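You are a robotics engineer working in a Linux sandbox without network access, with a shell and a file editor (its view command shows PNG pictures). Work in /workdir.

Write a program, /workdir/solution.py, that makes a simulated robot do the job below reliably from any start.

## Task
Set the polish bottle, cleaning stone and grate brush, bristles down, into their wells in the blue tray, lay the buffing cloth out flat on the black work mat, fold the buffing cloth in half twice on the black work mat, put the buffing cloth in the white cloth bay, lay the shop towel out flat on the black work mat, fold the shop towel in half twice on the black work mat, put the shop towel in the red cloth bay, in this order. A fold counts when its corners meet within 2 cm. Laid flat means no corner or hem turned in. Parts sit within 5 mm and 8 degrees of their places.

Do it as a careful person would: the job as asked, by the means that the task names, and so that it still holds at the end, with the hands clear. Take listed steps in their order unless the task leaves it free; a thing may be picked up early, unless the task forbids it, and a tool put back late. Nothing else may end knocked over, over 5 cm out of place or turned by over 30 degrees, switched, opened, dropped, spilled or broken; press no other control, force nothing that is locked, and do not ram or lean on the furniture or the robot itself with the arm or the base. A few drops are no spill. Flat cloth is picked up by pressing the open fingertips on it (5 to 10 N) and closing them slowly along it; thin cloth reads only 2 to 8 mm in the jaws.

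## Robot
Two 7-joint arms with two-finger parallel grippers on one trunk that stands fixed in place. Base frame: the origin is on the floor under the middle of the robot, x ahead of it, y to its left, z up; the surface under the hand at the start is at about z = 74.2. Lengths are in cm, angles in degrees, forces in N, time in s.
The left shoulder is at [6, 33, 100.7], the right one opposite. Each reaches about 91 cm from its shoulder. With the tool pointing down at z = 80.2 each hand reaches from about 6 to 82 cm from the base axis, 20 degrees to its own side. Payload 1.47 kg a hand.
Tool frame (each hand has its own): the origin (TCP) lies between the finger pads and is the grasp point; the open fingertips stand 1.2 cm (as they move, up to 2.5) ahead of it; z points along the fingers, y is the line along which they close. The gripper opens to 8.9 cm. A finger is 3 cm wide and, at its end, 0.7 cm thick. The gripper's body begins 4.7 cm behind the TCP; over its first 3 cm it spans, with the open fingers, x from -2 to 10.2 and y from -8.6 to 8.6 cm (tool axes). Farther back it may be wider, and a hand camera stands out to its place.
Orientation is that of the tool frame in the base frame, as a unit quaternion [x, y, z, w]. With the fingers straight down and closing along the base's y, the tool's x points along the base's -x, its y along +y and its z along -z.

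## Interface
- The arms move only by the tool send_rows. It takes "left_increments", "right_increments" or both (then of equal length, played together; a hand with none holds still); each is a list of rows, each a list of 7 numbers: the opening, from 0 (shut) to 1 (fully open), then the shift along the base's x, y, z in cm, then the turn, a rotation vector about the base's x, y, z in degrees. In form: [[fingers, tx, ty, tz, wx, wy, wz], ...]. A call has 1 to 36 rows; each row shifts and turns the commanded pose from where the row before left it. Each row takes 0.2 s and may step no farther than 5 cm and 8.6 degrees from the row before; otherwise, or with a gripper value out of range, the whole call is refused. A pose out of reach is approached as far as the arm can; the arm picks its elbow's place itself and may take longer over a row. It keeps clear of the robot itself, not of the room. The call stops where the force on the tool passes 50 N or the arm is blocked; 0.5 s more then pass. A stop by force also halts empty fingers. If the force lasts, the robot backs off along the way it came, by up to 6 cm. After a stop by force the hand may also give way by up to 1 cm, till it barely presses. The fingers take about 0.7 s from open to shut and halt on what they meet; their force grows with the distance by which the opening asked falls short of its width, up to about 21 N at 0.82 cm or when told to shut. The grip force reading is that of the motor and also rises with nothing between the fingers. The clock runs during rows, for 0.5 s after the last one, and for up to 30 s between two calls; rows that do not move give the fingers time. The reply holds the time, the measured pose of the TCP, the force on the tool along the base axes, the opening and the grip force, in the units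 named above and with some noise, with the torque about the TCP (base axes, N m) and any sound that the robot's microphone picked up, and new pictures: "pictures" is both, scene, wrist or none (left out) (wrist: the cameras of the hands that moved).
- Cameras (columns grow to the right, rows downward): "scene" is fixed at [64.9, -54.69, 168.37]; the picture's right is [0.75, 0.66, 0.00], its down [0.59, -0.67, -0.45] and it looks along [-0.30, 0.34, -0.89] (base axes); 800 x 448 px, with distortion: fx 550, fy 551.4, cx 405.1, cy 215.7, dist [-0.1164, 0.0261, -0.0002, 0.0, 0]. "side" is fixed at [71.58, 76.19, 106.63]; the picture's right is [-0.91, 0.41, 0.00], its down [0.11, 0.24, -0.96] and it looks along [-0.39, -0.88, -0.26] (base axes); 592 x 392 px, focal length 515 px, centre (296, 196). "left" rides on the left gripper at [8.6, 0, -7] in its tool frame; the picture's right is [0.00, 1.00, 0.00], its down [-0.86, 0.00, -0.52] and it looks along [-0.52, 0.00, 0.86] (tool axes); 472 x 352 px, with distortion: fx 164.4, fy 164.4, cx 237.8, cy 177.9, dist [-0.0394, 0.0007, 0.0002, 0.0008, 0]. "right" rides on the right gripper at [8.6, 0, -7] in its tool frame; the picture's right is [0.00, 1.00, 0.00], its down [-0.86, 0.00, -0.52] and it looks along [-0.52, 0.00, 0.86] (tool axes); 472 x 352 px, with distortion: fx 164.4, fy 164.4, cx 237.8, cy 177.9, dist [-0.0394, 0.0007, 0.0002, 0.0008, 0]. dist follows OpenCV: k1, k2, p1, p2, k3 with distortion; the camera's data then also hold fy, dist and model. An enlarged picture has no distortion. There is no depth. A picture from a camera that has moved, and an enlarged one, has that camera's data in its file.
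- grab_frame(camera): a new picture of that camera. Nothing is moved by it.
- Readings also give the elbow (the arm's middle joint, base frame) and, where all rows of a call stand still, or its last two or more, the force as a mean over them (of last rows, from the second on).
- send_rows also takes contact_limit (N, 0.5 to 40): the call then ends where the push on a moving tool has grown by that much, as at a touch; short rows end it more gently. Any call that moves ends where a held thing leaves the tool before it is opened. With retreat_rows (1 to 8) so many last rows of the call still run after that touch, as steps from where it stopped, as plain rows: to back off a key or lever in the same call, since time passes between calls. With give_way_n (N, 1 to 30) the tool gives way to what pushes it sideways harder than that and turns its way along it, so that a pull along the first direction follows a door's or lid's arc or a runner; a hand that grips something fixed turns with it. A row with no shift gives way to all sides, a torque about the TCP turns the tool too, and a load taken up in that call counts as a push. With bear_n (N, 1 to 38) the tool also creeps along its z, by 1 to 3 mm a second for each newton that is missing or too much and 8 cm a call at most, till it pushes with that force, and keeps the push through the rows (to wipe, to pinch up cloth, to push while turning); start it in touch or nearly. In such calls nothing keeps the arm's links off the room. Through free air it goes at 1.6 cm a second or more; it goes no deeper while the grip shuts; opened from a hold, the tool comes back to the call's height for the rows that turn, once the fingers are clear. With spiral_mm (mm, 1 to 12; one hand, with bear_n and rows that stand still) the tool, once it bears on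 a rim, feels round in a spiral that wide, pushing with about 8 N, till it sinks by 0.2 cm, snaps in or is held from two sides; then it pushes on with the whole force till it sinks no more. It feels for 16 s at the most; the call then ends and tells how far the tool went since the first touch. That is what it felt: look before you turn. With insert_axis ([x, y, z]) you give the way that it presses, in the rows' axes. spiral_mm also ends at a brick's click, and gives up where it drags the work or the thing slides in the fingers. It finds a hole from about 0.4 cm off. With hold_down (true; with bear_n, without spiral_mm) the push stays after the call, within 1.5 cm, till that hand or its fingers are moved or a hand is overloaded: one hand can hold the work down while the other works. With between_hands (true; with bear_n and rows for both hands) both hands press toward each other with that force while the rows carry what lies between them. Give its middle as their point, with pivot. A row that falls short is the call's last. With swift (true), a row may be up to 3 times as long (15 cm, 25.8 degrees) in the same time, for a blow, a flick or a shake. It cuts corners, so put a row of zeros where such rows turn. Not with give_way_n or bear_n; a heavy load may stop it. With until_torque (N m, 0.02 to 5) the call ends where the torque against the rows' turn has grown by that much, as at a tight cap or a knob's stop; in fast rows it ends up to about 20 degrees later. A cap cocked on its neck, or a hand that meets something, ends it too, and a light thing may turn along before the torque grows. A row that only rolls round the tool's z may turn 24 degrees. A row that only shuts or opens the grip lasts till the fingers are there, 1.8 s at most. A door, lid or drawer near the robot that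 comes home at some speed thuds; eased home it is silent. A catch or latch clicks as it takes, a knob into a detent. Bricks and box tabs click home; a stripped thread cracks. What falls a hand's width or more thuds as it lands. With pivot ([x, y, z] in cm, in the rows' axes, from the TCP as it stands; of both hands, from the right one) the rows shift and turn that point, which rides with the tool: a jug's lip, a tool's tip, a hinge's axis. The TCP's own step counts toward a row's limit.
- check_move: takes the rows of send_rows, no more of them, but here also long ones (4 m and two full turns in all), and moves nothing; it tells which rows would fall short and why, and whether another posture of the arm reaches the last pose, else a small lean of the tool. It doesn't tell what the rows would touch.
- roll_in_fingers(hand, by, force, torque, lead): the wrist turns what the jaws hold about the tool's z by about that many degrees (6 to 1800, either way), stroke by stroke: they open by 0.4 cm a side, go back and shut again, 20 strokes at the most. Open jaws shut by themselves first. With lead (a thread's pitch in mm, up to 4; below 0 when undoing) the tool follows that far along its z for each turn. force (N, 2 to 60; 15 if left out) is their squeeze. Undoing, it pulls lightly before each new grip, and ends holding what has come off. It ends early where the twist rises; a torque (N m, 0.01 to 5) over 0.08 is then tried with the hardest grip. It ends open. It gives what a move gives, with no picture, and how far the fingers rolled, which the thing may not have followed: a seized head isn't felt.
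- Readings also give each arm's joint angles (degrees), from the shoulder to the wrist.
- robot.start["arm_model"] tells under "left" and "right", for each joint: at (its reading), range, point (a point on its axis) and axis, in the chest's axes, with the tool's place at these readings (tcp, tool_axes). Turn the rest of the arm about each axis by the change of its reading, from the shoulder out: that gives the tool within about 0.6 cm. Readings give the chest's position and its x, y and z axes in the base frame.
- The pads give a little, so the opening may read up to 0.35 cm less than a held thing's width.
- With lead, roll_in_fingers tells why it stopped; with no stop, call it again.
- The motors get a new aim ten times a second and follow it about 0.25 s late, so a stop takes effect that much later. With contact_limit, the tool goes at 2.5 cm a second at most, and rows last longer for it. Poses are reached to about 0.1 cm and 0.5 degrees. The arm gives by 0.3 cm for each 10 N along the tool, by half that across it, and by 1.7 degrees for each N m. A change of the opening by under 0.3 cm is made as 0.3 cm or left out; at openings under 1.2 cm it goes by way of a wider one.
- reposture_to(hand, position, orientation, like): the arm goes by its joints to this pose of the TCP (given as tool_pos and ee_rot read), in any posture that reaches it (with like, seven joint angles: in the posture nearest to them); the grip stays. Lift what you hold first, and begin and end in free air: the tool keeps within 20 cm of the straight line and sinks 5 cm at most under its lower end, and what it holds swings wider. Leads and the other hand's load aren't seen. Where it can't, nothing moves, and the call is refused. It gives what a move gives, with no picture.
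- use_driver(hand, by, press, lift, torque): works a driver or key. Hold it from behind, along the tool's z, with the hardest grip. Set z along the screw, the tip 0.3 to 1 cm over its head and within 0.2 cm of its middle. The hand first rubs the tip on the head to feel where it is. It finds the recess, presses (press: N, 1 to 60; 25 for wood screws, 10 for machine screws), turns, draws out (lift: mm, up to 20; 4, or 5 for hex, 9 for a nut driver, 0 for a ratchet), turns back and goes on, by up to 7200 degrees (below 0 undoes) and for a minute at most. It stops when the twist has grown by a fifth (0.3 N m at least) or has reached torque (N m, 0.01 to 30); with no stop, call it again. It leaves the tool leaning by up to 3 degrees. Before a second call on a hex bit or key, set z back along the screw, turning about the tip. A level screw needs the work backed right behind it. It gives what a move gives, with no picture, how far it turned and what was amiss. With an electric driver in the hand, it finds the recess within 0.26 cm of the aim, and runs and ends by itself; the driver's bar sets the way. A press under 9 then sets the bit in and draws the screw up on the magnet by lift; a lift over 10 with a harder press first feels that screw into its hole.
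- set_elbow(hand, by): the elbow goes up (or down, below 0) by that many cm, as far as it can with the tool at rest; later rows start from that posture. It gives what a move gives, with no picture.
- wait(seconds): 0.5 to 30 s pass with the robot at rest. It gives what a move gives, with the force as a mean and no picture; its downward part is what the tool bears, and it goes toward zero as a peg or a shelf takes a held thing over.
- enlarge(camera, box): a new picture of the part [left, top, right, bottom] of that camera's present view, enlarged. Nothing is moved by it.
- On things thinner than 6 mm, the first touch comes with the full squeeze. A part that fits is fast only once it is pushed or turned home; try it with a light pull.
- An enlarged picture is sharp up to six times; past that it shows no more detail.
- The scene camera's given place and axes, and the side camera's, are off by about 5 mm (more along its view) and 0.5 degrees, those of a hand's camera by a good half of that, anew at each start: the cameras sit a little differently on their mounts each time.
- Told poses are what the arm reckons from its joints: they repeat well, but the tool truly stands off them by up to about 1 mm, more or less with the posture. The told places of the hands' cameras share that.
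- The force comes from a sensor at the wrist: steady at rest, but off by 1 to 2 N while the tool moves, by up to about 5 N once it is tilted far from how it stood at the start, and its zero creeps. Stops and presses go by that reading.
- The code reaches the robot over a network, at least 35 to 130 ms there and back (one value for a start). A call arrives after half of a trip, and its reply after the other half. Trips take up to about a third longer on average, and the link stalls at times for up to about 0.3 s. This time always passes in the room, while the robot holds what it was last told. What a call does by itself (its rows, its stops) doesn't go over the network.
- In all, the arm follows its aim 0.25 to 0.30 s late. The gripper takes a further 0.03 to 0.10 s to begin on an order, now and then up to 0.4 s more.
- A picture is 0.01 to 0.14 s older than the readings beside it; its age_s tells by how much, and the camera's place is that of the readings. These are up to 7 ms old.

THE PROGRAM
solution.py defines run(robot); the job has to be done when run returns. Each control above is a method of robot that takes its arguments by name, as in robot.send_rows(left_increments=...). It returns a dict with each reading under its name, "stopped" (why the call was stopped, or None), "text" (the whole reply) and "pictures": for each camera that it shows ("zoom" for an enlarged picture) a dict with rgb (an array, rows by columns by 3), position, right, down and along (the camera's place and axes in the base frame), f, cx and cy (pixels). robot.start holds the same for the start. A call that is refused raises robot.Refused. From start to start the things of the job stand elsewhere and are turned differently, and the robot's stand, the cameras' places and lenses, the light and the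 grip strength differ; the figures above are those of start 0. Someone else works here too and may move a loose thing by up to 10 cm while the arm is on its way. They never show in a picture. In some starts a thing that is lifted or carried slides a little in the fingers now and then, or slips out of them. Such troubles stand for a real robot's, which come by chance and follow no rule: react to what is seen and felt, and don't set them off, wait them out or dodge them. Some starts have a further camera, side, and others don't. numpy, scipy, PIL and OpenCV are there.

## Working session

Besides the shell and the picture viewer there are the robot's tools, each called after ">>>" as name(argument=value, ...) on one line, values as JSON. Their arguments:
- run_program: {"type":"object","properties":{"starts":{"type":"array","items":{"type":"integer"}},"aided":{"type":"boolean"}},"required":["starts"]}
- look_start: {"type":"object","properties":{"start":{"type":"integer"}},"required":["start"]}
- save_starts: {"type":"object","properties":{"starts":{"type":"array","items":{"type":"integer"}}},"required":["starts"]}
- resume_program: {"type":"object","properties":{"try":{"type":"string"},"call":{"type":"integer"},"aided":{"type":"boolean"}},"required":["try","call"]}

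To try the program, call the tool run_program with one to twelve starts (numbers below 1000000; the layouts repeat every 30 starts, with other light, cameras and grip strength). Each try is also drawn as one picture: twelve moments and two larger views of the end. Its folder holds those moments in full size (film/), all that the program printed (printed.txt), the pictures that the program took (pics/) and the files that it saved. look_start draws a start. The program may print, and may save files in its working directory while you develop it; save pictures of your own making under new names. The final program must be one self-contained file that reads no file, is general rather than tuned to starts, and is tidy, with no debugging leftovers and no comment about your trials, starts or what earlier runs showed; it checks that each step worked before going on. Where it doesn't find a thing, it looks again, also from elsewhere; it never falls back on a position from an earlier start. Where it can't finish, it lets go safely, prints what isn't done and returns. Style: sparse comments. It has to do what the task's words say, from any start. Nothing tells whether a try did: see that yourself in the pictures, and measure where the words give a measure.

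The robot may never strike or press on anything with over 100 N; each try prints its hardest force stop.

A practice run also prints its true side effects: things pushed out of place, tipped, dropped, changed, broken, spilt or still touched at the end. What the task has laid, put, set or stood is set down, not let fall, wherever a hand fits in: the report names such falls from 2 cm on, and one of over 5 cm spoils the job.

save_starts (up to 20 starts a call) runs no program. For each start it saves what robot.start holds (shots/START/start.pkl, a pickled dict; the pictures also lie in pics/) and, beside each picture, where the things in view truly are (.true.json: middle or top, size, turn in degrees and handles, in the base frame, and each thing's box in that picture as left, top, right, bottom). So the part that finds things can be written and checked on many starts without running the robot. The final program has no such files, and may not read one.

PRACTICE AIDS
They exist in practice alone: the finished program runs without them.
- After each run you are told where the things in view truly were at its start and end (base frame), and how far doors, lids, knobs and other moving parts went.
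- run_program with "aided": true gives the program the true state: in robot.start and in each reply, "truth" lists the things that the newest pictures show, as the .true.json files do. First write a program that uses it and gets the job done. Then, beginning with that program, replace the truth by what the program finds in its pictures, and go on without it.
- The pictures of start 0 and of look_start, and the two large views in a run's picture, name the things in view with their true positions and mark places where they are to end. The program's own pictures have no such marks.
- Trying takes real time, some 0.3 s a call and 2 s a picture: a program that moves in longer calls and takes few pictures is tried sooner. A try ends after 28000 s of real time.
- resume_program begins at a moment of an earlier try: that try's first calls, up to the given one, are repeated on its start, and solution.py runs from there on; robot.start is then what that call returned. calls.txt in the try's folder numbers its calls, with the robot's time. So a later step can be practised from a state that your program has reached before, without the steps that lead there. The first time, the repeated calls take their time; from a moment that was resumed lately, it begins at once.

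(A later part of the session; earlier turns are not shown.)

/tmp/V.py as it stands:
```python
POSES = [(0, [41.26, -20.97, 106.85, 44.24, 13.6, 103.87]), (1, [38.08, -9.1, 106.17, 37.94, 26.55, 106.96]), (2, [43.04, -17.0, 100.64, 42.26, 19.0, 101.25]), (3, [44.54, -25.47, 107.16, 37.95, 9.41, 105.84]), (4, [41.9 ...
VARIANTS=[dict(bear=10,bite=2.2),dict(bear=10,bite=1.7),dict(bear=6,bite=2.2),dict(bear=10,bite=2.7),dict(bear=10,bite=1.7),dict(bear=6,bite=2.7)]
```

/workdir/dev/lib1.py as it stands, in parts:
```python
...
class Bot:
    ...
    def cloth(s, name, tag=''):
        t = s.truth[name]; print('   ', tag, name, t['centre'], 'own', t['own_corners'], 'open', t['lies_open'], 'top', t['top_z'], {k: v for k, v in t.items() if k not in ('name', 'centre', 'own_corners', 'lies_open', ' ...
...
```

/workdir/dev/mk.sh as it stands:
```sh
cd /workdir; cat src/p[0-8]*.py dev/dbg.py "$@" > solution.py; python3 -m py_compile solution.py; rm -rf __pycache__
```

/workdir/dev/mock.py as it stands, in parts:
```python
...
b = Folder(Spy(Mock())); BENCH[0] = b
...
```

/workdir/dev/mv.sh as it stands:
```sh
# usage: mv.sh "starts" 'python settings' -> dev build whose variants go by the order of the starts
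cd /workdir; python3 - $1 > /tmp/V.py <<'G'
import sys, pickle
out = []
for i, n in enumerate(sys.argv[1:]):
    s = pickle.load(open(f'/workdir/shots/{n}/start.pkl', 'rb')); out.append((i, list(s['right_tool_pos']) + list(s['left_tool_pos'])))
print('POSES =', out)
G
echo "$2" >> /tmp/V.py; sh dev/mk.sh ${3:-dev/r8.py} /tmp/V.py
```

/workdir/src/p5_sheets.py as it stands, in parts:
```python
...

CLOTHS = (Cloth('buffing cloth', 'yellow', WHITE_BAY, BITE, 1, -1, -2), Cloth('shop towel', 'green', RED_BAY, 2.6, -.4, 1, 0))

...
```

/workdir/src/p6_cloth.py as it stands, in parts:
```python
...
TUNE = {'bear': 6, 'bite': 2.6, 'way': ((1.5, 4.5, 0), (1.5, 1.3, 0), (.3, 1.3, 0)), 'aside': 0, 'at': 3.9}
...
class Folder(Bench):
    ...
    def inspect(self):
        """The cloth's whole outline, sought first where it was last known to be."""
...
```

>>> resume_program(try="104_start6", call=25, aided=true)

```text
start 6: the program ran to its end; ended at 213 s after 95 calls; force stops 0; side effects: none; picture: runs/110_start6/film.png
truly, at the start (base frame, cm): polish bottle middle [50.9, -1.6, 80.1], turned -151.0 degrees; cleaning stone middle [47.1, -19.4, 76.3], turned -10.0 degrees; grate brush middle [39.1, -3.9, 76.1], turned 59.0 degrees; buffing cloth middle [29.2, 23.2, 74.6], its own corners [[18.3, 36.4, 74.1], [20.6, 10.1, 74.1], [39.4, 9.9, 74.1], [38.6, 36.0, 74.1]], 63% lying open; black work mat top [40.6, -11.1, 74.2], turned -90.0 degrees; white cloth bay top [31.6, -45.3, 74.3], turned -90.0 degrees; shop towel middle [55.6, 21.7, 74.9], its own corners [[47.1, 34.4, 74.1], [44.2, 8.4, 74.1], [66.5, 10.0, 74.1], [65.4, 35.6, 74.1]], 61% lying open; red cloth bay top [49.6, -45.3, 74.3], turned -90.0 degrees; care kit tray middle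 [40.6, -42.1, 75.5], turned -90.0 degrees
truly, at the end (base frame, cm): polish bottle middle [27.8, -32.5, 80.3], turned 43.0 degrees; cleaning stone middle [47.2, -19.4, 76.3], turned -4.0 degrees; grate brush middle [39.1, -3.9, 76.1], turned 59.0 degrees; buffing cloth middle [29.2, 23.2, 74.6], its own corners [[18.3, 36.4, 74.1], [20.6, 10.1, 74.1], [39.4, 9.9, 74.1], [38.6, 36.0, 74.1]], 63% lying open; black work mat top [40.6, -11.1, 74.2], turned -90.0 degrees; white cloth bay top [31.6, -45.3, 74.3], turned -90.0 degrees; shop towel middle [55.6, 21.7, 74.9], its own corners [[47.1, 34.4, 74.1], [44.2, 8.4, 74.1], [66.5, 10.0, 74.1], [65.4, 35.6, 74.1]], 61% lying open; red cloth bay top [49.6, -45.3, 74.3], turned -90.0 degrees; care kit tray middle [40.6, -42.1, 75.5], turned -90.0 degrees; polish carton middle [80.2, 34.1, 80.5], turned -88.0 degrees; gas valve middle [39.0, 76.1, 77.1], turned -90.0 degrees; gas valve middle [46.2, 76.1, 77.1], turned -90.0 degrees
polish bottle: the fingers met something on the way down
polish bottle: a hand fell short of its place
While backing off: a hand fell short of its place
```

```bash
cd /workdir; sed -i "s/RED_BAY, 2.6, -.4, 1, 0))/RED_BAY, 2.6, 0, 1, 0))/" src/p5_sheets.py; grep -v "^ -> fit\|^fit\|look right\|candidates\|^free_spot\|approach\|locate" runs/110_start6/log.txt | cut -c1-210 | sed -n 20,95p
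```

```text
   #16 t76.5 send  r [ 21.97 -18.75  84.  ] F[0.2, -0.3, 0.2] op 6.04 gf 0.1 ey -41 j7 -1 J[31, -47, 14, 176, 13] 
   #17 t79.9 send {'contact_limit': 6} r [ 21.99 -18.7   76.96] F[0.3, -0.4, -0.1] op 6.04 gf 0.1 ey -36 j7 -1 J[32, -25, 17, 180, 16] 
   #18 t82.1 send  r [ 21.98 -18.7   76.96] F[0.5, -0.3, 0.0] op 3.64 gf 27.0 ey -36 j7 -1 J[32, -25, 17, 180, 16] 
   #19 t87.2 send  r [62.03 -9.25 81.87] F[-0.3, -0.4, -1.4] op 3.64 gf 27.6 ey -26 j7 3 J[17, 36, 7, 92, -5] 
   #20 t90.1 send {'contact_limit': 3} r [62.13 -9.21 76.91] F[0.0, -0.3, 0.1] op 3.64 gf 27.6 ey -26 j7 3 J[17, 41, 7, 93, -6] 2 (right hand): the force on the tool changed by as much as 
   #21 t91.7 send  r [62.1  -9.22 76.9 ] F[-0.1, -0.2, 0.0] op 4.88 gf 0.0 ey -26 j7 3 J[17, 41, 7, 92, -6] 
   #22 t92.7 send  r [62.02 -9.23 81.79] F[0.0, -0.4, -0.3] op 4.88 gf 0.1 ey -26 j7 3 J[17, 36, 7, 92, -5] 
back_off ()
   #23 t94.9 send  r [62.13 -9.25 96.09] F[0.2, -0.5, 0.3] op 8.88 gf 0.1 ey -27 j7 2 J[17, 28, 8, 81, -4] 
      true [62.1, -9.2, 75.8] yaw 113.0 tilt 90
   #25 t97.1 send  r [62.01 -9.13 91.01] F[0.4, -0.4, 0.3] op 8.88 gf 0.0 ey -27 j7 3 J[17, 30, 8, 86, -4] 
      true [62.1, -9.2, 75.8] yaw 113.0 tilt 90
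   #27 t98.1 send  r [62.14 -9.18 82.96] F[0.1, -0.2, 0.2] op 8.88 gf 0.1 ey -26 j7 2 J[17, 36, 7, 91, -5] 
      true [62.1, -9.2, 75.8] yaw 113.0 tilt 90
rearrange (right polish bottle <[62.1  -9.14 76.1 ] 23> end)
 -> free_spot [62.   -9.16]
   #29 t99.4 send  r [62.08 -9.19 88.06] F[0.4, 0.0, -0.2] op 8.88 gf 0.0 ey -27 j7 2 J[17, 31, 8, 89, -4] 
   #30 t102.0 send  r [ 56.46 -11.51  80.23] F[0.4, -0.3, -0.1] op 5.96 gf 0.1 ey -22 j7 7 J[31, 40, -9, 142, -2] 
   #31 t104.4 send {'contact_limit': 6} r [ 59.64 -10.23  78.66] F[0.2, 0.0, -0.1] op 5.96 gf 0.0 ey -21 j7 7 J[31, 44, -9, 134, -2] 2 (right hand): the force on the tool changed by as much as 
PRINT polish bottle: the fingers met something on the way down
back_off ()
   #32 t107.6 send  r [ 59.67 -10.17  96.01] F[0.4, -0.4, 0.0] op 8.83 gf 0.1 ey -29 j7 4 J[9, 23, 17, 89, -7] 
refit_tray (polish bottle)
   #33 t110.0 send  r [ 44.56 -36.1   96.02] F[0.7, -0.6, -0.2] op 8.83 gf 0.1 ey -32 j7 -96 J[-9, -15, 4, 134, 2] 
      true [62.1, -9.2, 75.8] yaw 113.0 tilt 90
   #35 t113.1 send  r [ 44.69 -31.09  93.98] F[0.6, -0.5, 0.2] op 8.83 gf 0.1 ey -31 j7 -1 J[-16, -14, 18, 136, 5] 
      true [62.1, -9.2, 75.8] yaw 113.0 tilt 90
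 -> refit_tray ( )
      true [62.1, -9.2, 75.8] yaw 113.0 tilt 90
   #38 t115.6 send  r [ 37.9  -31.96  92.07] F[0.2, -0.2, 0.2] op 8.83 gf 0.1 ey -29 j7 -6 J[-16, -28, 17, 150, 9] 
      true [62.1, -9.2, 75.8] yaw 113.0 tilt 90
   #40 t116.7 send  r [ 37.95 -31.93  98.11] F[0.3, -0.3, 0.4] op 8.83 gf 0.1 ey -29 j7 -6 J[-15, -32, 15, 143, 8] 
      true [62.1, -9.2, 75.8] yaw 113.0 tilt 90
   #42 t120.6 send  r [ 46.98 -11.08 102.9 ] F[0.8, 0.0, -0.1] op 8.83 gf 0.1 ey -31 j7 -62 J[5, -3, 23, 109, 0] 
      true [62.1, -9.2, 75.8] yaw 113.0 tilt 90
   #44 t124.8 send  r [ 46.98 -11.13 103.04] F[0.5, -0.4, -0.1] op 8.83 gf 0.1 ey -31 j7 78 J[3, -3, 25, 110, 1] 
      true [62.1, -9.2, 75.8] yaw 113.0 tilt 90
   #46 t128.5 send  r [61.9  -8.71 91.15] F[0.2, 0.2, 0.5] op 8.83 gf 0.1 ey -30 j7 5 J[1, 33, 30, 85, -17] 
   #47 t129.8 repo {'hand': 'right', 'position': [61.9, -8.71, 91.15], 'orientation': [0.969, 0.248, -0.004, -0.002], 'like': [23.486196444664916, 28.86766173955557, 0.0, 84.7, 0.0, 66.9, 4.8]} r [61.95 -8.76 9
      true [62.1, -9.2, 75.8] yaw 113.0 tilt 90
   #49 t131.0 send  r [61.91 -8.72 97.96] F[0.7, -0.5, -0.6] op 8.83 gf 0.0 ey -27 j7 -3 J[18, 28, 8, 78, -4] 
      true [62.1, -9.2, 75.8] yaw 113.0 tilt 90
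   #51 t133.2 send  r [62.05 -9.2  91.01] F[-0.1, 0.4, 0.5] op 8.83 gf 0.1 ey -27 j7 1 J[18, 30, 7, 86, -4] 
      true [62.1, -9.2, 75.8] yaw 113.0 tilt 90
   #53 t134.5 send  r [62.13 -9.17 83.06] F[0.6, -0.6, 0.6] op 8.83 gf 0.0 ey -26 j7 3 J[18, 35, 6, 91, -5] 
      true [62.1, -9.2, 75.8] yaw 113.0 tilt 90
rearrange (right polish bottle <[62.08 -9.13 76.1 ] 22> end)
 -> free_spot [62.   -9.16]
   #55 t135.7 send  r [62.08 -9.2  87.92] F[0.4, -0.5, 0.3] op 8.83 gf 0.1 ey -26 j7 2 J[18, 32, 7, 88, -4] 
   #56 t138.3 send  r [ 56.39 -11.64  80.27] F[0.1, -0.2, -0.1] op 6.04 gf 0.1 ey -22 j7 5 J[29, 41, -7, 142, -2] 
   #57 t141.7 send {'contact_limit': 6} r [62.03 -9.05 76.83] F[0.1, 0.0, 0.0] op 6.04 gf 0.1 ey -21 j7 6 J[28, 50, -6, 126, -2] 
   #58 t143.9 send  r [62.03 -9.05 76.84] F[-0.1, -0.4, 0.2] op 3.67 gf 27.1 ey -21 j7 6 J[28, 50, -6, 126, -2] 
   #60 t150.6 send {'contact_limit': 3} r [62.04 -9.09 80.4 ] F[0.4, 0.0, 0.3] op 3.67 gf 27.5 ey -22 j7 1 J[22, 70, 6, 32, -5] 1 (right hand): the force on the tool changed by as much as 
   #61 t152.2 send  r [62.04 -9.09 80.41] F[1.1, 0.1, 0.4] op 4.88 gf 0.0 ey -22 j7 1 J[22, 70, 6, 32, -5] 
PRINT polish bottle: a hand fell short of its place
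back_off ()
PRINT While backing off: a hand fell short of its place
   #64 t157.0 send  r [61.87 -9.13 96.  ] F[0.2, -0.4, 0.2] op 8.88 gf 0.0 ey -26 j7 0 J[22, 28, 2, 81, -1] 
refit_tray (polish bottle)
   #65 t160.2 send  r [ 44.73 -36.13  96.02] F[0.2, -0.3, -0.2] op 8.88 gf 0.1 ey -34 j7 -93 J[5, -15, -9, 134, -2] 
      true [61.6, -9.3, 79.9] yaw 38.0 tilt 0
   #67 t163.8 send  r [ 44.52 -31.08  94.02] F[0.6, -0.5, 0.3] op 8.88 gf 0.0 ey -32 j7 2 J[-2, -14, 5, 136, 2] 
      true [61.6, -9.3, 79.9] yaw 38.0 tilt 0
 -> refit_tray ( )
      true [61.6, -9.3, 79.9] yaw 38.0 tilt 0
   #70 t166.4 send  r [ 37.86 -32.01  92.07] F[0.3, -0.4, 0.0] op 8.88 gf 0.0 ey -32 j7 0 J[-2, -27, 4, 151, 2] 
      true [61.6, -9.3, 79.9] yaw 38.0 tilt 0
   #72 t167.4 send  r [ 37.86 -32.04  98.06] F[0.4, -0.3, -0.1] op 8.88 gf 0.1 ey -32 j7 -0 J[-2, -30, 3, 143, 2] 
      true [61.6, -9.3, 79.9] yaw 38.0 tilt 0
   #74 t171.4 send  r [ 46.98 -11.09 102.95] F[0.4, 0.0, -0.1] op 8.88 gf 0.0 ey -31 j7 -62 J[18, -3, 10, 110, 0] 
      true [61.6, -9.3, 79.9] yaw 38.0 tilt 0
   #76 t175.7 send  r [ 46.99 -11.14 102.94] F[0.3, 0.1, -0.2] op 8.88 gf 0.0 ey -31 j7 78 J[15, -3, 13, 110, 0] 
      true [61.6, -9.3, 79.9] yaw 38.0 tilt 0
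   #78 t179.0 send  r [61.5  -9.21 92.07] F[0.3, 0.3, -0.6] op 8.88 gf 0.1 ey -28 j7 28 J[12, 29, 14, 87, -7] 
      true [61.6, -9.3, 79.9] yaw 38.0 tilt 0
insert (polish bottle <[61.61 -9.26 80.15] -2>)
```

```bash
cd /workdir; cat > /tmp/extra.py <<'F'
_spread = Folder.spread
def spread2(b, sheet, way=1):
    _spread(b, sheet, way)
    if TUNE.get('mirror') == b.cloth.tint:
        TUNE['mirror'] = 0; _spread(b, b.inspect(), -1); _spread(b, b.inspect(), 1)
Folder.spread = spread2
F
sh dev/mv.sh "0 3 6 9 1 4 13 14 25 17 2 18" "
A=dict(n='A', way=((1.5,4.5,0),(1.5,2.4,0),(.7,1.7,.4),(.3,1.25,.6)), aside=1.5, at=3.3, scale=1)
B=dict(n='B', way=((1.2,4.5,0),(1.2,2.4,0),(.5,1.7,.4),(.1,1.2,.7)), aside=0, at=3.6, scale=.85)
C=dict(n='C', way=((1.5,4.5,0),(1.5,1.5,0),(.3,1.3,.2)), aside=0, at=3.9, scale=.8)
VARIANTS=[dict(A, mirror='green'), dict(B, mirror='yellow'), C] + [A, B, C] * 3
$(cat /tmp/extra.py)"; python3 dev/mock.py | tail -3
```

```text
2.121320343559642
None
calls [273]
```

>>> run_program(starts=[0,3,6,9,1,4,13,14,25,17,2,18], aided=true)

```text
start 0: the program ran to its end; ended at 833 s after 480 calls; force stops 0; side effects: dry cloth is still touched; picture: runs/111_start0/film.png
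truly, at the start (base frame, cm): polish bottle middle [46.0, -0.5, 80.1], turned 168.0 degrees; cleaning stone middle [33.0, -6.5, 76.3], turned -17.0 degrees; grate brush middle [51.1, -21.3, 76.1], turned -60.0 degrees; buffing cloth middle [29.9, 26.3, 74.5], its own corners [[19.6, 39.8, 74.1], [20.8, 13.5, 74.1], [39.4, 12.4, 74.1], [40.0, 38.9, 74.1]], 64% lying open; black work mat top [40.6, -11.1, 74.2], turned -90.0 degrees; white cloth bay top [31.6, -45.3, 74.3], turned -90.0 degrees; shop towel middle [59.6, 26.7, 74.9], its own corners [[54.1, 40.9, 74.1], [45.8, 15.9, 74.2], [67.5, 12.9, 74.1], [72.2, 38.2, 74.1]], 61% lying open; red cloth bay top [49.6, -45.3, 74.3], turned -90.0 degrees; care kit tray middle [40.6, -42.1, 75.5], turned -90.0 degrees
truly, at the end (base frame, cm): polish bottle middle [27.9, -32.5, 80.3], turned 159.0 degrees; cleaning stone middle [36.5, -32.5, 76.5], turned -90.0 degrees; grate brush middle [50.1, -32.5, 76.3], turned -90.0 degrees; buffing cloth middle [28.3, -45.6, 76.5], its own corners [[25.1, -36.3, 74.5], [24.2, -39.3, 74.5], [35.5, -45.6, 74.6], [24.3, -47.1, 74.5]], 24% lying open; black work mat top [40.6, -11.1, 74.2], turned -90.0 degrees; white cloth bay top [31.6, -45.2, 74.3], turned -90.0 degrees; shop towel middle [33.8, -8.9, 74.8], its own corners [[27.9, 5.7, 74.3], [28.7, -21.6, 74.8], [27.8, -20.0, 76.5], [26.6, 3.8, 75.2]], 48% lying open; red cloth bay top [49.6, -45.3, 74.3], turned -90.0 degrees; care kit tray middle [40.6, -42.1, 75.5], turned -90.0 degrees
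polish bottle: stopped in row 32 (right hand): the held thing left the tool; the commanded pose is now the mea
polish bottle: the part did not sink into its well
polish bottle: stopped in row 13 (right hand): the held thing left the tool; the commanded pose is now the mea

start 3: the program ran to its end; ended at 761 s after 438 calls; force stops 0; side effects: none; picture: runs/111_start3/film.png
truly, at the start (base frame, cm): polish bottle middle [64.3, -3.0, 80.1], turned 178.0 degrees; cleaning stone middle [56.7, 7.2, 76.3], turned 52.0 degrees; grate brush middle [49.4, -6.0, 76.1], turned 103.0 degrees; buffing cloth middle [47.0, 32.6, 74.6], its own corners [[36.5, 46.2, 74.1], [38.3, 19.6, 74.1], [56.9, 19.1, 74.1], [56.5, 45.3, 74.1]], 62% lying open; black work mat top [55.6, -1.1, 74.2], turned -90.0 degrees; white cloth bay top [46.6, -35.3, 74.3], turned -90.0 degrees; shop towel middle [73.2, 37.6, 74.8], its own corners [[62.5, 48.4, 74.1], [64.8, 22.3, 74.1], [86.0, 28.1, 74.1], [80.1, 53.2, 74.1]], 61% lying open; red cloth bay top [64.6, -35.3, 74.3], turned -90.0 degrees; care kit tray middle [55.6, -32.1, 75.5], turned -90.0 degrees
truly, at the end (base frame, cm): polish bottle middle [42.9, -22.5, 80.3], turned 178.0 degrees; cleaning stone middle [51.6, -22.5, 76.5], turned 90.0 degrees; grate brush middle [65.3, -22.5, 76.4], turned 90.0 degrees; buffing cloth middle [53.5, -0.4, 74.3], its own corners [[40.9, 14.5, 74.3], [41.3, -11.7, 75.1], [66.3, -14.6, 74.3], [66.4, 12.7, 74.3]], 97% lying open; black work mat top [55.6, -1.1, 74.2], turned -90.0 degrees; white cloth bay top [46.6, -35.3, 74.3], turned -90.0 degrees; shop towel middle [73.2, 37.6, 74.8], its own corners [[62.5, 48.4, 74.1], [64.8, 22.3, 74.1], [86.0, 28.1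, 74.1], [80.1, 53.2, 74.1]], 61% lying open; red cloth bay top [64.6, -35.3, 74.3], turned -90.0 degrees; care kit tray middle [55.6, -32.1, 75.5], turned -90.0 degrees
oth.name} is not folded in its bay')
<run_path>.Trouble: the buffing cloth is not folded in its bay

start 6: the program ran to its end; ended at 667 s after 395 calls; force stops 0; side effects: none; picture: runs/111_start6/film.png
truly, at the start (base frame, cm): polish bottle middle [50.9, -1.6, 80.1], turned -151.0 degrees; cleaning stone middle [47.1, -19.4, 76.3], turned -10.0 degrees; grate brush middle [39.1, -3.9, 76.1], turned 59.0 degrees; buffing cloth middle [29.2, 23.2, 74.6], its own corners [[18.3, 36.4, 74.1], [20.6, 10.1, 74.1], [39.4, 9.9, 74.1], [38.6, 36.0, 74.1]], 63% lying open; black work mat top [40.6, -11.1, 74.2], turned -90.0 degrees; white cloth bay top [31.6, -45.3, 74.3], turned -90.0 degrees; shop towel middle [55.6, 21.7, 74.9], its own corners [[47.1, 34.4, 74.1], [44.2, 8.4, 74.1], [66.5, 10.0, 74.1], [65.4, 35.6, 74.1]], 61% lying open; red cloth bay top [49.6, -45.3, 74.3], turned -90.0 degrees; care kit tray middle [40.6, -42.1, 75.5], turned -90.0 degrees
truly, at the end (base frame, cm): polish bottle middle [27.9, -32.6, 80.3], turned -150.0 degrees; cleaning stone middle [36.6, -32.5, 76.5], turned -90.0 degrees; grate brush middle [50.2, -32.4, 76.3], turned 90.0 degrees; buffing cloth middle [29.9, -45.4, 75.0], its own corners [[24.6, -38.6, 75.0], [27.6, -36.8, 74.5], [24.6, -37.0, 75.1], [24.4, -38.5, 74.7]], 28% lying open; black work mat top [40.6, -11.1, 74.2], turned -90.0 degrees; white cloth bay top [31.6, -45.3, 74.3], turned -90.0 degrees; shop towel middle [52.8, -43.8, 76.2], its own corners [[54.5, -33.9, 77.0], [54.2, -38.6, 78.0], [52.2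, -41.6, 74.5], [47.6, -53.6, 74.5]], 24% lying open; red cloth bay top [49.6, -45.3, 74.3], turned -90.0 degrees; care kit tray middle [40.6, -42.1, 75.5], turned -90.0 degrees; polish carton middle [80.2, 34.1, 80.5], turned -88.0 degrees
shop towel: a layer has stayed on the mat
shop towel: the two layers are not both in the fingers

start 9: the program ran to its end; ended at 633 s after 362 calls; force stops 0; side effects: none; picture: runs/111_start9/film.png
truly, at the start (base frame, cm): polish bottle middle [46.0, 8.9, 80.1], turned 34.0 degrees; cleaning stone middle [59.8, 9.8, 76.3], turned 100.0 degrees; grate brush middle [42.6, -1.7, 76.1], turned 109.0 degrees; buffing cloth middle [35.0, 39.1, 74.6], its own corners [[24.5, 52.5, 74.1], [26.0, 26.3, 74.1], [44.7, 25.4, 74.1], [44.8, 51.5, 74.1]], 62% lying open; black work mat top [45.6, 3.9, 74.2], turned -90.0 degrees; white cloth bay top [36.6, -30.3, 74.3], turned -90.0 degrees; shop towel middle [61.6, 38.3, 74.8], its own corners [[51.3, 49.6, 74.1], [52.5, 23.3, 74.2], [74.0, 28.2, 74.1], [69.1, 53.6, 74.1]], 60% lying open; red cloth bay top [54.6, -30.3, 74.3], turned -90.0 degrees; care kit tray middle [45.6, -27.1, 75.5], turned -90.0 degrees
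truly, at the end (base frame, cm): polish bottle middle [32.8, -17.5, 80.3], turned 34.0 degrees; cleaning stone middle [41.5, -17.5, 76.5], turned 90.0 degrees; grate brush middle [55.0, -17.5, 76.3], turned 90.0 degrees; buffing cloth middle [34.8, -31.2, 74.9], its own corners [[28.9, -24.3, 75.4], [29.3, -24.6, 74.5], [28.6, -23.7, 74.5], [28.7, -23.9, 74.6]], 27% lying open; black work mat top [45.6, 3.9, 74.2], turned -90.0 degrees; white cloth bay top [36.6, -30.3, 74.3], turned -90.0 degrees; shop towel middle [55.7, -29.2, 75.1], its own corners [[59.0, -21.7, 77.6], [60.4, -23.8, 75.3], [62.0, -23.1, 74.7], [61.7, -21.7, 75.3]], 28% lying open; red cloth bay top [54.6, -30.3, 74.3], turned -90.0 degrees; care kit tray middle [45.6, -27.1, 75.5], turned -90.0 degrees

start 1: the program ran to its end; ended at 608 s after 343 calls; force stops 0; side effects: none; picture: runs/111_start1/film.png
truly, at the start (base frame, cm): polish bottle middle [43.7, 3.0, 80.1], turned -26.0 degrees; cleaning stone middle [37.0, -5.3, 76.3], turned 163.0 degrees; grate brush middle [52.6, -4.1, 76.1], turned 173.0 degrees; buffing cloth middle [30.0, 30.7, 74.5], its own corners [[19.8, 44.4, 74.1], [20.4, 18.2, 74.1], [39.2, 16.7, 74.1], [40.4, 42.9, 74.1]], 64% lying open; black work mat top [40.6, -1.1, 74.2], turned -90.0 degrees; white cloth bay top [31.6, -35.3, 74.3], turned -90.0 degrees; shop towel middle [53.9, 38.5, 74.8], its own corners [[45.8, 51.4, 74.1], [42.3, 25.4, 74.1], [64.4, 26.4, 74.1], [64.1, 52.2, 74.1]], 61% lying open; red cloth bay top [49.6, -35.3, 74.3], turned -90.0 degrees; care kit tray middle [40.6, -32.1, 75.5], turned -90.0 degrees; polish carton middle [80.2, 44.1, 80.5], turned -88.0 degrees
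truly, at the end (base frame, cm): polish bottle middle [27.9, -22.6, 80.3], turned -26.0 degrees; cleaning stone middle [36.5, -22.5, 76.5], turned 90.0 degrees; grate brush middle [50.1, -22.5, 76.3], turned 90.0 degrees; buffing cloth middle [29.3, -36.3, 74.9], its own corners [[24.6, -28.2, 74.5], [23.3, -30.5, 74.5], [22.9, -30.4, 76.9], [22.3, -31.5, 77.4]], 28% lying open; black work mat top [40.6, -1.1, 74.2], turned -90.0 degrees; white cloth bay top [31.6, -35.3, 74.3], turned -90.0 degrees; shop towel middle [50.9, -35.7, 75.1], its own corners [[56.7, -27.5, 74.5], [56.4, -30.9, 75.3], [58.4, -30.5, 77.3], [56.6, -28.5, 75.4]], 26% lying open; red cloth bay top [49.6, -35.3, 74.3], turned -90.0 degrees; care kit tray middle [40.6, -32.1, 75.5], turned -90.0 degrees; polish carton middle [80.2, 44.1, 80.5], turned -88.0 degrees
shop towel: a layer has stayed on the mat

start 4: the program ran to its end; ended at 742 s after 407 calls; force stops 0; side effects: none; picture: runs/111_start4/film.png
truly, at the start (base frame, cm): polish bottle middle [56.8, -22.2, 80.1], turned -102.0 degrees; cleaning stone middle [62.2, -15.7, 76.3], turned 70.0 degrees; grate brush middle [44.0, -12.4, 76.1], turned -144.0 degrees; buffing cloth middle [40.4, 25.0, 74.6], its own corners [[29.4, 38.0, 74.1], [31.9, 11.9, 74.1], [50.7, 11.8, 74.1], [49.8, 37.8, 74.1]], 62% lying open; black work mat top [50.6, -11.1, 74.2], turned -90.0 degrees; white cloth bay top [41.6, -45.3, 74.3], turned -90.0 degrees; shop towel middle [66.2, 22.2, 74.8], its own corners [[58.3, 35.3, 74.1], [54.2, 9.5, 74.2], [76.5, 10.0, 74.1], [76.7, 35.6, 74.1]], 61% lying open; red cloth bay top [59.6, -45.3, 74.3], turned -90.0 degrees; care kit tray middle [50.6, -42.1, 75.5], turned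 -90.0 degrees
truly, at the end (base frame, cm): polish bottle middle [37.6, -32.5, 80.3], turned -103.0 degrees; cleaning stone middle [46.5, -32.6, 76.5], turned 90.0 degrees; grate brush middle [60.0, -32.7, 76.3], turned -90.0 degrees; buffing cloth middle [38.1, -43.3, 76.3], its own corners [[35.6, -33.7, 76.3], [36.0, -38.7, 75.2], [45.3, -43.1, 74.6], [36.8, -42.6, 74.4]], 25% lying open; black work mat top [50.6, -11.1, 74.2], turned -90.0 degrees; white cloth bay top [41.5, -45.3, 74.3], turned -90.0 degrees; shop towel middle [60.4, -46.6, 75.0], its own corners [[68.1, -40.2, 74.5], [65.8, -40.4, 75.5], [67.7, -40.6, 75.3], [67.6, -40.1, 75.3]], 26% lying open; red cloth bay top [59.5, -45.3, 74.3], turned -90.0 degrees; care kit tray middle [50.5, -42.1, 75.5], turned -90.0 degrees
buffing cloth: the cloth is not in the fingers

start 13: the program ran to its end; ended at 655 s after 357 calls; force stops 0; side effects: none; picture: runs/111_start13/film.png
truly, at the start (base frame, cm): polish bottle middle [55.4, -18.4, 80.1], turned -158.0 degrees; cleaning stone middle [53.7, -7.3, 76.3], turned 176.0 degrees; grate brush middle [38.1, -16.9, 76.1], turned 15.0 degrees; buffing cloth middle [39.8, 24.3, 74.6], its own corners [[29.1, 37.5, 74.1], [30.9, 11.4, 74.1], [49.6, 10.7, 74.1], [49.6, 36.8, 74.1]], 62% lying open; black work mat top [50.6, -11.1, 74.2], turned -90.0 degrees; white cloth bay top [41.6, -45.3, 74.3], turned -90.0 degrees; shop towel middle [65.2, 25.6, 74.8], its own corners [[56.7, 38.3, 74.1], [54.0, 12.2, 74.1], [76.0, 13.8, 74.1], [75.0, 39.5, 74.1]], 61% lying open; red cloth bay top [59.6, -45.3, 74.3], turned -90.0 degrees; care kit tray middle [50.6, -42.1, 75.5], turned -90.0 degrees
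truly, at the end (base frame, cm): polish bottle middle [37.9, -32.5, 80.3], turned -158.0 degrees; cleaning stone middle [46.5, -32.5, 76.5], turned 90.0 degrees; grate brush middle [60.1, -32.5, 76.3], turned -90.0 degrees; buffing cloth middle [37.9, -45.8, 76.6], its own corners [[34.8, -36.4, 77.0], [34.8, -40.9, 74.4], [39.6, -47.6, 74.4], [33.0, -45.3, 74.7]], 23% lying open; black work mat top [50.6, -11.1, 74.2], turned -90.0 degrees; white cloth bay top [41.6, -45.3, 74.3], turned -90.0 degrees; shop towel middle [63.7, -44.6, 76.1], its own corners [[67.3, -41.4, 77.2], [65.4, -40.6, 76.6], [64.3, -40.1, 74.5], [66.6, -48.7, 74.5]], 24% lying open; red cloth bay top [59.6, -45.3, 74.3], turned -90.0 degrees; care kit tray middle [50.6, -42.1, 75.5], turned -90.0 degrees
cleaning stone: stopped in row 8 (right hand): the held thing left the tool; the commanded pose is now the mea
grate brush: stopped in row 5 (right hand): the held thing left the tool; the commanded pose is now the measur

start 14: the program ran to its end; ended at 723 s after 391 calls; force stops 0; side effects: none; picture: runs/111_start14/film.png
truly, at the start (base frame, cm): polish bottle middle [48.1, -0.5, 80.1], turned 104.0 degrees; cleaning stone middle [65.7, -17.7, 76.3], turned -140.0 degrees; grate brush middle [50.8, -12.7, 76.1], turned -134.0 degrees; buffing cloth middle [42.0, 27.6, 74.6], its own corners [[31.5, 41.2, 74.1], [33.3, 14.6, 74.1], [51.9, 14.1, 74.1], [51.5, 40.3, 74.1]], 62% lying open; black work mat top [50.6, -6.1, 74.2], turned -90.0 degrees; white cloth bay top [41.6, -40.3, 74.3], turned -90.0 degrees; shop towel middle [67.3, 32.7, 74.9], its own corners [[59.7, 45.9, 74.1], [55.0, 20.2, 74.2], [77.2, 20.3, 74.1], [78.0, 45.9, 74.1]],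 61% lying open; red cloth bay top [59.6, -40.3, 74.3], turned -90.0 degrees; care kit tray middle [50.6, -37.1, 75.5], turned -90.0 degrees
truly, at the end (base frame, cm): polish bottle middle [37.9, -27.7, 80.3], turned 103.0 degrees; cleaning stone middle [46.6, -27.6, 76.5], turned -90.0 degrees; grate brush middle [60.2, -27.5, 76.3], turned -90.0 degrees; buffing cloth middle [37.3, -40.4, 75.8], its own corners [[35.2, -31.7, 74.9], [34.3, -33.9, 74.5], [27.3, -41.0, 73.5], [27.5, -40.5, 72.9]], 30% lying open; black work mat top [50.6, -6.1, 74.2], turned -90.0 degrees; white cloth bay top [41.7, -40.3, 74.3], turned -90.0 degrees; shop towel middle [62.1, -38.8, 75.6], its own corners [[67.2, -32.4, 74.5], [65.5, -31.4, 76.1], [67.8, -31.3, 77.2], [66.1, -31.4, 75.7]], 27% lying open; red cloth bay top [59.7, -40.3, 74.3], turned -90.0 degrees; care kit tray middle [50.7, -37.1, 75.5], turned -90.0 degrees
shop towel: the cloth is not in the fingers
shop towel: the cloth is not in the fingers

start 25: the program ran to its end; ended at 637 s after 347 calls; force stops 0; side effects: none; picture: runs/111_start25/film.png
truly, at the start (base frame, cm): polish bottle middle [65.7, 0.3, 80.1], turned -38.0 degrees; cleaning stone middle [46.4, -8.0, 76.3], turned -36.0 degrees; grate brush middle [61.6, -13.2, 76.1], turned -60.0 degrees; buffing cloth middle [47.0, 32.6, 74.6], its own corners [[36.5, 46.2, 74.1], [38.3, 19.6, 74.1], [56.9, 19.1, 74.1], [56.5, 45.3, 74.1]], 62% lying open; black work mat top [55.6, -1.1, 74.2], turned -90.0 degrees; white cloth bay top [46.6, -35.3, 74.3], turned -90.0 degrees; shop towel middle [72.1, 36.2, 74.9], its own corners [[63.5, 48.8, 74.1], [61.0, 22.6, 74.2], [83.1, 24.6, 74.1], [81.7, 50.3, 74.1]],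 61% lying open; red cloth bay top [64.6, -35.3, 74.3], turned -90.0 degrees; care kit tray middle [55.6, -32.1, 75.5], turned -90.0 degrees
truly, at the end (base frame, cm): polish bottle middle [42.9, -22.5, 80.3], turned -39.0 degrees; cleaning stone middle [51.5, -22.5, 76.5], turned -90.0 degrees; grate brush middle [65.0, -22.5, 76.3], turned -90.0 degrees; buffing cloth middle [44.4, -34.6, 75.5], its own corners [[39.8, -26.7, 74.9], [39.8, -28.5, 74.4], [39.6, -26.4, 74.5], [38.3, -28.7, 74.5]], 26% lying open; black work mat top [55.6, -1.1, 74.2], turned -90.0 degrees; white cloth bay top [46.6, -35.3, 74.3], turned -90.0 degrees; shop towel middle [66.2, -36.1, 75.0], its own corners [[73.3, -28.6, 75.9], [71.4, -31.0, 75.6], [73.3, -31.5, 76.8], [72.9, -30.2, 77.2]], 27% lying open; red cloth bay top [64.6, -35.3, 74.3], turned -90.0 degrees; care kit tray middle [55.6, -32.1, 75.5], turned -90.0 degrees

start 17: the program ran to its end; ended at 589 s after 312 calls; force stops 0; side effects: none; picture: runs/111_start17/film.png
truly, at the start (base frame, cm): polish bottle middle [61.4, -16.0, 80.1], turned -118.0 degrees; cleaning stone middle [68.8, -7.6, 76.3], turned -42.0 degrees; grate brush middle [46.1, -4.4, 76.1], turned -93.0 degrees; buffing cloth middle [40.2, 25.4, 74.5], its own corners [[29.2, 38.3, 74.1], [31.8, 12.2, 74.1], [50.5, 12.2, 74.1], [49.5, 38.3, 74.1]], 63% lying open; black work mat top [50.6, -11.1, 74.2], turned -90.0 degrees; white cloth bay top [41.6, -45.3, 74.3], turned -90.0 degrees; shop towel middle [65.6, 22.3, 74.8], its own corners [[57.9, 35.4, 74.1], [53.7, 9.6, 74.2], [75.7, 10.0, 74.1], [76.1, 35.7, 74.1]], 61% lying open; red cloth bay top [59.6, -45.3, 74.3], turned -90.0 degrees; care kit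 tray middle [50.6, -42.1, 75.5], turned -90.0 degrees
truly, at the end (base frame, cm): polish bottle middle [37.9, -32.6, 80.3], turned -118.0 degrees; cleaning stone middle [46.6, -32.5, 76.5], turned -90.0 degrees; grate brush middle [60.0, -32.6, 76.3], turned -90.0 degrees; buffing cloth middle [38.6, -46.9, 76.1], its own corners [[34.4, -37.6, 74.5], [35.6, -40.5, 74.5], [40.4, -48.0, 74.4], [32.8, -46.0, 74.5]], 28% lying open; black work mat top [50.6, -11.1, 74.2], turned -90.0 degrees; white cloth bay top [41.6, -45.3, 74.3], turned -90.0 degrees; shop towel middle [63.7, -45.3, 76.3], its own corners [[68.3, -39.3, 74.9], [65.4, -38.5, 74.5], [68.9, -42.0, 74.1], [61.5, -50.7, 75.7]], 29% lying open; red cloth bay top [59.6, -45.3, 74.3], turned -90.0 degrees; care kit tray middle [50.6, -42.1, 75.5], turned -90.0 degrees

start 2: the program ran to its end; ended at 1025 s after 573 calls; force stops 0; side effects: none; picture: runs/111_start2/film.png
truly, at the start (base frame, cm): polish bottle middle [43.4, 13.4, 80.1], turned 151.0 degrees; cleaning stone middle [55.3, 2.2, 76.3], turned -63.0 degrees; grate brush middle [44.3, -4.5, 76.1], turned -144.0 degrees; buffing cloth middle [35.1, 41.8, 74.6], its own corners [[25.0, 55.5, 74.1], [25.4, 29.5, 74.1], [44.5, 28.0, 74.1], [45.3, 54.0, 74.1]], 62% lying open; black work mat top [45.6, 3.9, 74.2], turned -90.0 degrees; white cloth bay top [36.6, -30.3, 74.3], turned -90.0 degrees; shop towel middle [65.0, 41.6, 74.8], its own corners [[55.4, 53.5, 74.1], [55.0, 27.3, 74.2], [76.9, 30.8, 74.1], [73.5, 56.4, 74.1]], 61% lying open; red cloth bay top [54.6, -30.3, 74.3], turned -90.0 degrees; care kit tray middle [45.6, -27.1, 75.5], turned -90.0 degrees
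truly, at the end (base frame, cm): polish bottle middle [32.8, -17.5, 80.3], turned 158.0 degrees; cleaning stone middle [41.6, -17.6, 76.5], turned -90.0 degrees; grate brush middle [55.1, -17.5, 76.3], turned -90.0 degrees; buffing cloth middle [35.0, -31.0, 75.4], its own corners [[28.8, -24.0, 75.2], [28.9, -24.9, 74.5], [27.8, -25.0, 74.5], [27.8, -28.6, 74.6]], 25% lying open; black work mat top [45.6, 3.9, 74.2], turned -90.0 degrees; white cloth bay top [36.6, -30.3, 74.3], turned -90.0 degrees; shop towel middle [57.9, -29.4, 76.3], its own corners [[60.8, -22.8, 76.7], [58.1, -26.4, 77.3], [55.9, -27.8, 74.5], [53.7, -31.4, 74.5]], 23% lying open; red cloth bay top [54.6, -30.3, 74.3], turned -90.0 degrees; care kit tray middle [45.6, -27.1, 75.5], turned -90.0 degrees
polish bottle: stopped in row 3 (right hand): the held thing left the tool; the commanded pose is now the meas
shop towel: a layer has stayed on the mat

start 18: the program ran to its end; ended at 658 s after 371 calls; force stops 0; side effects: none; picture: runs/111_start18/film.png
truly, at the start (base frame, cm): polish bottle middle [60.8, -11.6, 80.1], turned -29.0 degrees; cleaning stone middle [53.4, 3.0, 76.3], turned 70.0 degrees; grate brush middle [44.5, -7.0, 76.1], turned 7.0 degrees; buffing cloth middle [42.0, 32.6, 74.6], its own corners [[31.5, 46.2, 74.1], [33.3, 19.6, 74.1], [51.9, 19.1, 74.1], [51.5, 45.3, 74.1]], 62% lying open; black work mat top [50.6, -1.1, 74.2], turned -90.0 degrees; white cloth bay top [41.6, -35.3, 74.3], turned -90.0 degrees; shop towel middle [68.8, 37.0, 74.9], its own corners [[59.8, 49.4, 74.1], [57.8, 23.4, 74.2], [79.8, 25.5, 74.1], [78.1, 51.2, 74.1]], 60% lying open; red cloth bay top [59.6, -35.3, 74.3], turned -90.0 degrees; care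 kit tray middle [50.6, -32.1, 75.5], turned -90.0 degrees
truly, at the end (base frame, cm): polish bottle middle [37.8, -22.4, 80.3], turned -29.0 degrees; cleaning stone middle [46.5, -22.6, 76.5], turned 89.0 degrees; grate brush middle [60.0, -22.6, 76.3], turned -91.0 degrees; buffing cloth middle [38.3, -34.7, 76.5], its own corners [[34.0, -27.1, 74.5], [35.2, -29.7, 74.4], [43.9, -32.5, 75.0], [33.2, -39.0, 75.5]], 21% lying open; black work mat top [50.6, -1.1, 74.2], turned -90.0 degrees; white cloth bay top [41.5, -35.3, 74.3], turned -90.0 degrees; shop towel middle [60.3, -35.4, 75.2], its own corners [[67.7, -29.7, 74.5], [65.1, -29.4, 75.3], [68.2, -29.9, 75.0], [66.0, -28.3, 75.3]], 27% lying open; red cloth bay top [59.5, -35.3, 74.3], turned -90.0 degrees; care kit tray middle [50.5, -32.1, 75.5], turned -90.0 degrees
```

```bash
cd /workdir; for t in yellow green; do python3 dev/tb.py 111 $t v,closed,fold2,scooped,bay,square,P | sed -E 's/^(.. [ABC]),[^ ]*( [^ ]*\)[,)])*[^f]*/\1 /' | cut -c1-230; echo; done
```

```text
 0 A fol(-6,-11,14|2,1,5|-4,-1)1.9 squ(6,1,15|-5,5,5|1,-4)1.6 C0.19 sco(1,-9,14|5,5,4|-4,-1)1.8 bay(30,9,0|93,-104,1|108,8)14.0
 1 B fol(5,-7,13|12,-2,6|1,0)1.6 C0.16 sco(4,-9,13|12,-4,7|1,0)1.6 bay(38,16,0|37,20,24|46,26)6.0 squ(23,12,0|22,16,24|33,23)5.0
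 2 B fol(-1,-3,14|0,6,10|-6,-2)1.4 C0.2 sco(0,-6,15|-1,5,12|-6,-3)1.6 bay(22,3,0|19,13,0|53,11)5.5 squ(9,-1,-7|10,9,-7|46,9)4.7
 3 B folde!
 4 C fol(-1,-17,17|1,3,12|-5,-3)2.4 squ(10,-1,16|-3,1,11|3,-5)1.9 C0.0 !the cloth is not in the fing! fol(-1,-14,18|1,5,12|-5,-2)2.3 squ(6,-3,18|-5,1,11|2,-5)1.9 C0.17 sco(0,-19,17|-1,6,11|-5,-2)2.6 bay(50,-4,-11|94,-98,-17|89,-13
 6 C fol(-10,-4,14|0,9,4|-5,-3)1.9 squ(7,4,14|-9,0,4|3,-5)1.9 C0.48 sco(9,-25,12|2,4,6|-5,-4)3.0 bay(-7,-27,-4|-5,2,1|10,5)3.6 squ(-18,-30,-5|-16,0,1|-1,2)3.6
 9 A fol(-5,-3,13|6,1,10|-6,-2)1.5 C0.23 sco(-4,-8,14|5,-2,12|-6,-2)1.7 bay(19,0,0|10,7,0|12,6)1.9 squ(3,-4,-9|-6,4,-9|-4,3)1.2
13 A fol(-2,-8,15|2,3,11|-3,-3)1.7 C1.06 C0.17 sco(-3,-15,14|-1,0,14|-3,-3)2.1 bay(45,0,-26|112,-49,-26|89,18)12.5
14 B fol(1,-19,16|1,1,5|0,-5)2.5 squ(10,2,19|-5,2,5|4,0)2.2 C0.2 sco(2,-12,18|1,3,3|-2,-3)2.2 bay(22,9,-4|93,79,-14|88,77)12.3
17 A fol(8,-7,15|5,10,6|-1,-3)1.9 C1.08 C0.94 C0.94 sco(-1,-22,8|-1,4,6|-2,-6)2.6 bay(29,-12,0|104,-60,-1|84,15)12.0
18 C fol(-1,-10,14|1,-3,8|2,-5)1.7 C1.08 C0.21 sco(2,-21,15|0,-1,8|2,-4)2.6 bay(26,-12,-1|54,-99,5|119,8)12.5
25 C fol(-7,-1,13|-3,7,9|-4,-1)1.5 C0.22 sco(-6,-9,14|-3,3,8|-5,-2)1.8 bay(18,0,-4|-3,2,-4|20,15)2.6

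 0 A 
 1 B fol(-15,1,7|-9,21,-2|4,-5)3.1 C1.01 C0.27 sco(-7,-11,8|-9,19,0|5,-8)3.2 bay(-34,-3,8|-30,17,28|-10,-1)4.4
 2 B fol(-17,-35,21|16,-5,0|4,-4)4.9 C0.24 sco(-31,-45,10|18,-11,0|4,-4)6.0 bay(-36,-27,6|-50,-49,-22|-86,-71)11.4
 3 B 
 4 C fol(-8,2,6|-1,7,3|-5,-2)1.0 C0.28 sco(-5,-9,9|-2,3,6|-6,-2)1.4 bay(-2,-23,10|-4,-4,8|1,-5)2.5
 6 C fol(13,-11,7|11,15,-2|10,-15)3.0 C0.4 sco(27,-40,1|13,14,-2|10,-11)5.6 bay(-47,-3,10|-77,-23,-25|-197,-69)21.0
 9 A fol(-6,-2,6|-2,4,2|-3,-1)0.9 C0.29 sco(-1,-6,8|1,5,2|-2,0)1.3 bay(-21,14,-23|-14,30,-29|0,27)4.4
13 A fol(-1,-8,4|-10,14,-2|5,-9)2.8 C0.23 sco(1,-20,5|-11,11,-2|4,-12)3.4 bay(8,-19,-6|13,-30,-27|-73,-7)8.9
14 B fol(-1,3,5|-2,16,-2|10,-10)3.0 C1.12 C0.0 !the cloth is not in the fing! fol(2,-5,5|0,11,-2|10,-12)2.6 C1.09 C0.0 !the cloth is not in the fing! fol(10,-3,6|4,14,-2|12,-12)2.7 C0.2 sco(11,-7,7|5,14,-1|13,-13)2.8 bay(10,-17,16
17 A fol(-1,-6,6|-18,10,-1|5,-9)3.1 C0.25 sco(2,-19,8|-15,4,3|4,-9)2.9 bay(8,-29,-4|-27,6,-8|-114,-68)13.3
18 C fol(-3,3,9|-2,15,-1|9,-11)2.9 C0.32 sco(-2,-12,9|-3,13,-1|8,-10)2.7 bay(3,-26,8|-2,5,5|14,-17)3.2
25 C fol(-3,-7,6|-3,5,1|-1,-2)1.3 C0.3 sco(-1,-16,7|-5,1,1|-2,-2)1.8 bay(-24,-19,-3|-29,0,9|-16,-4)3.1
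```

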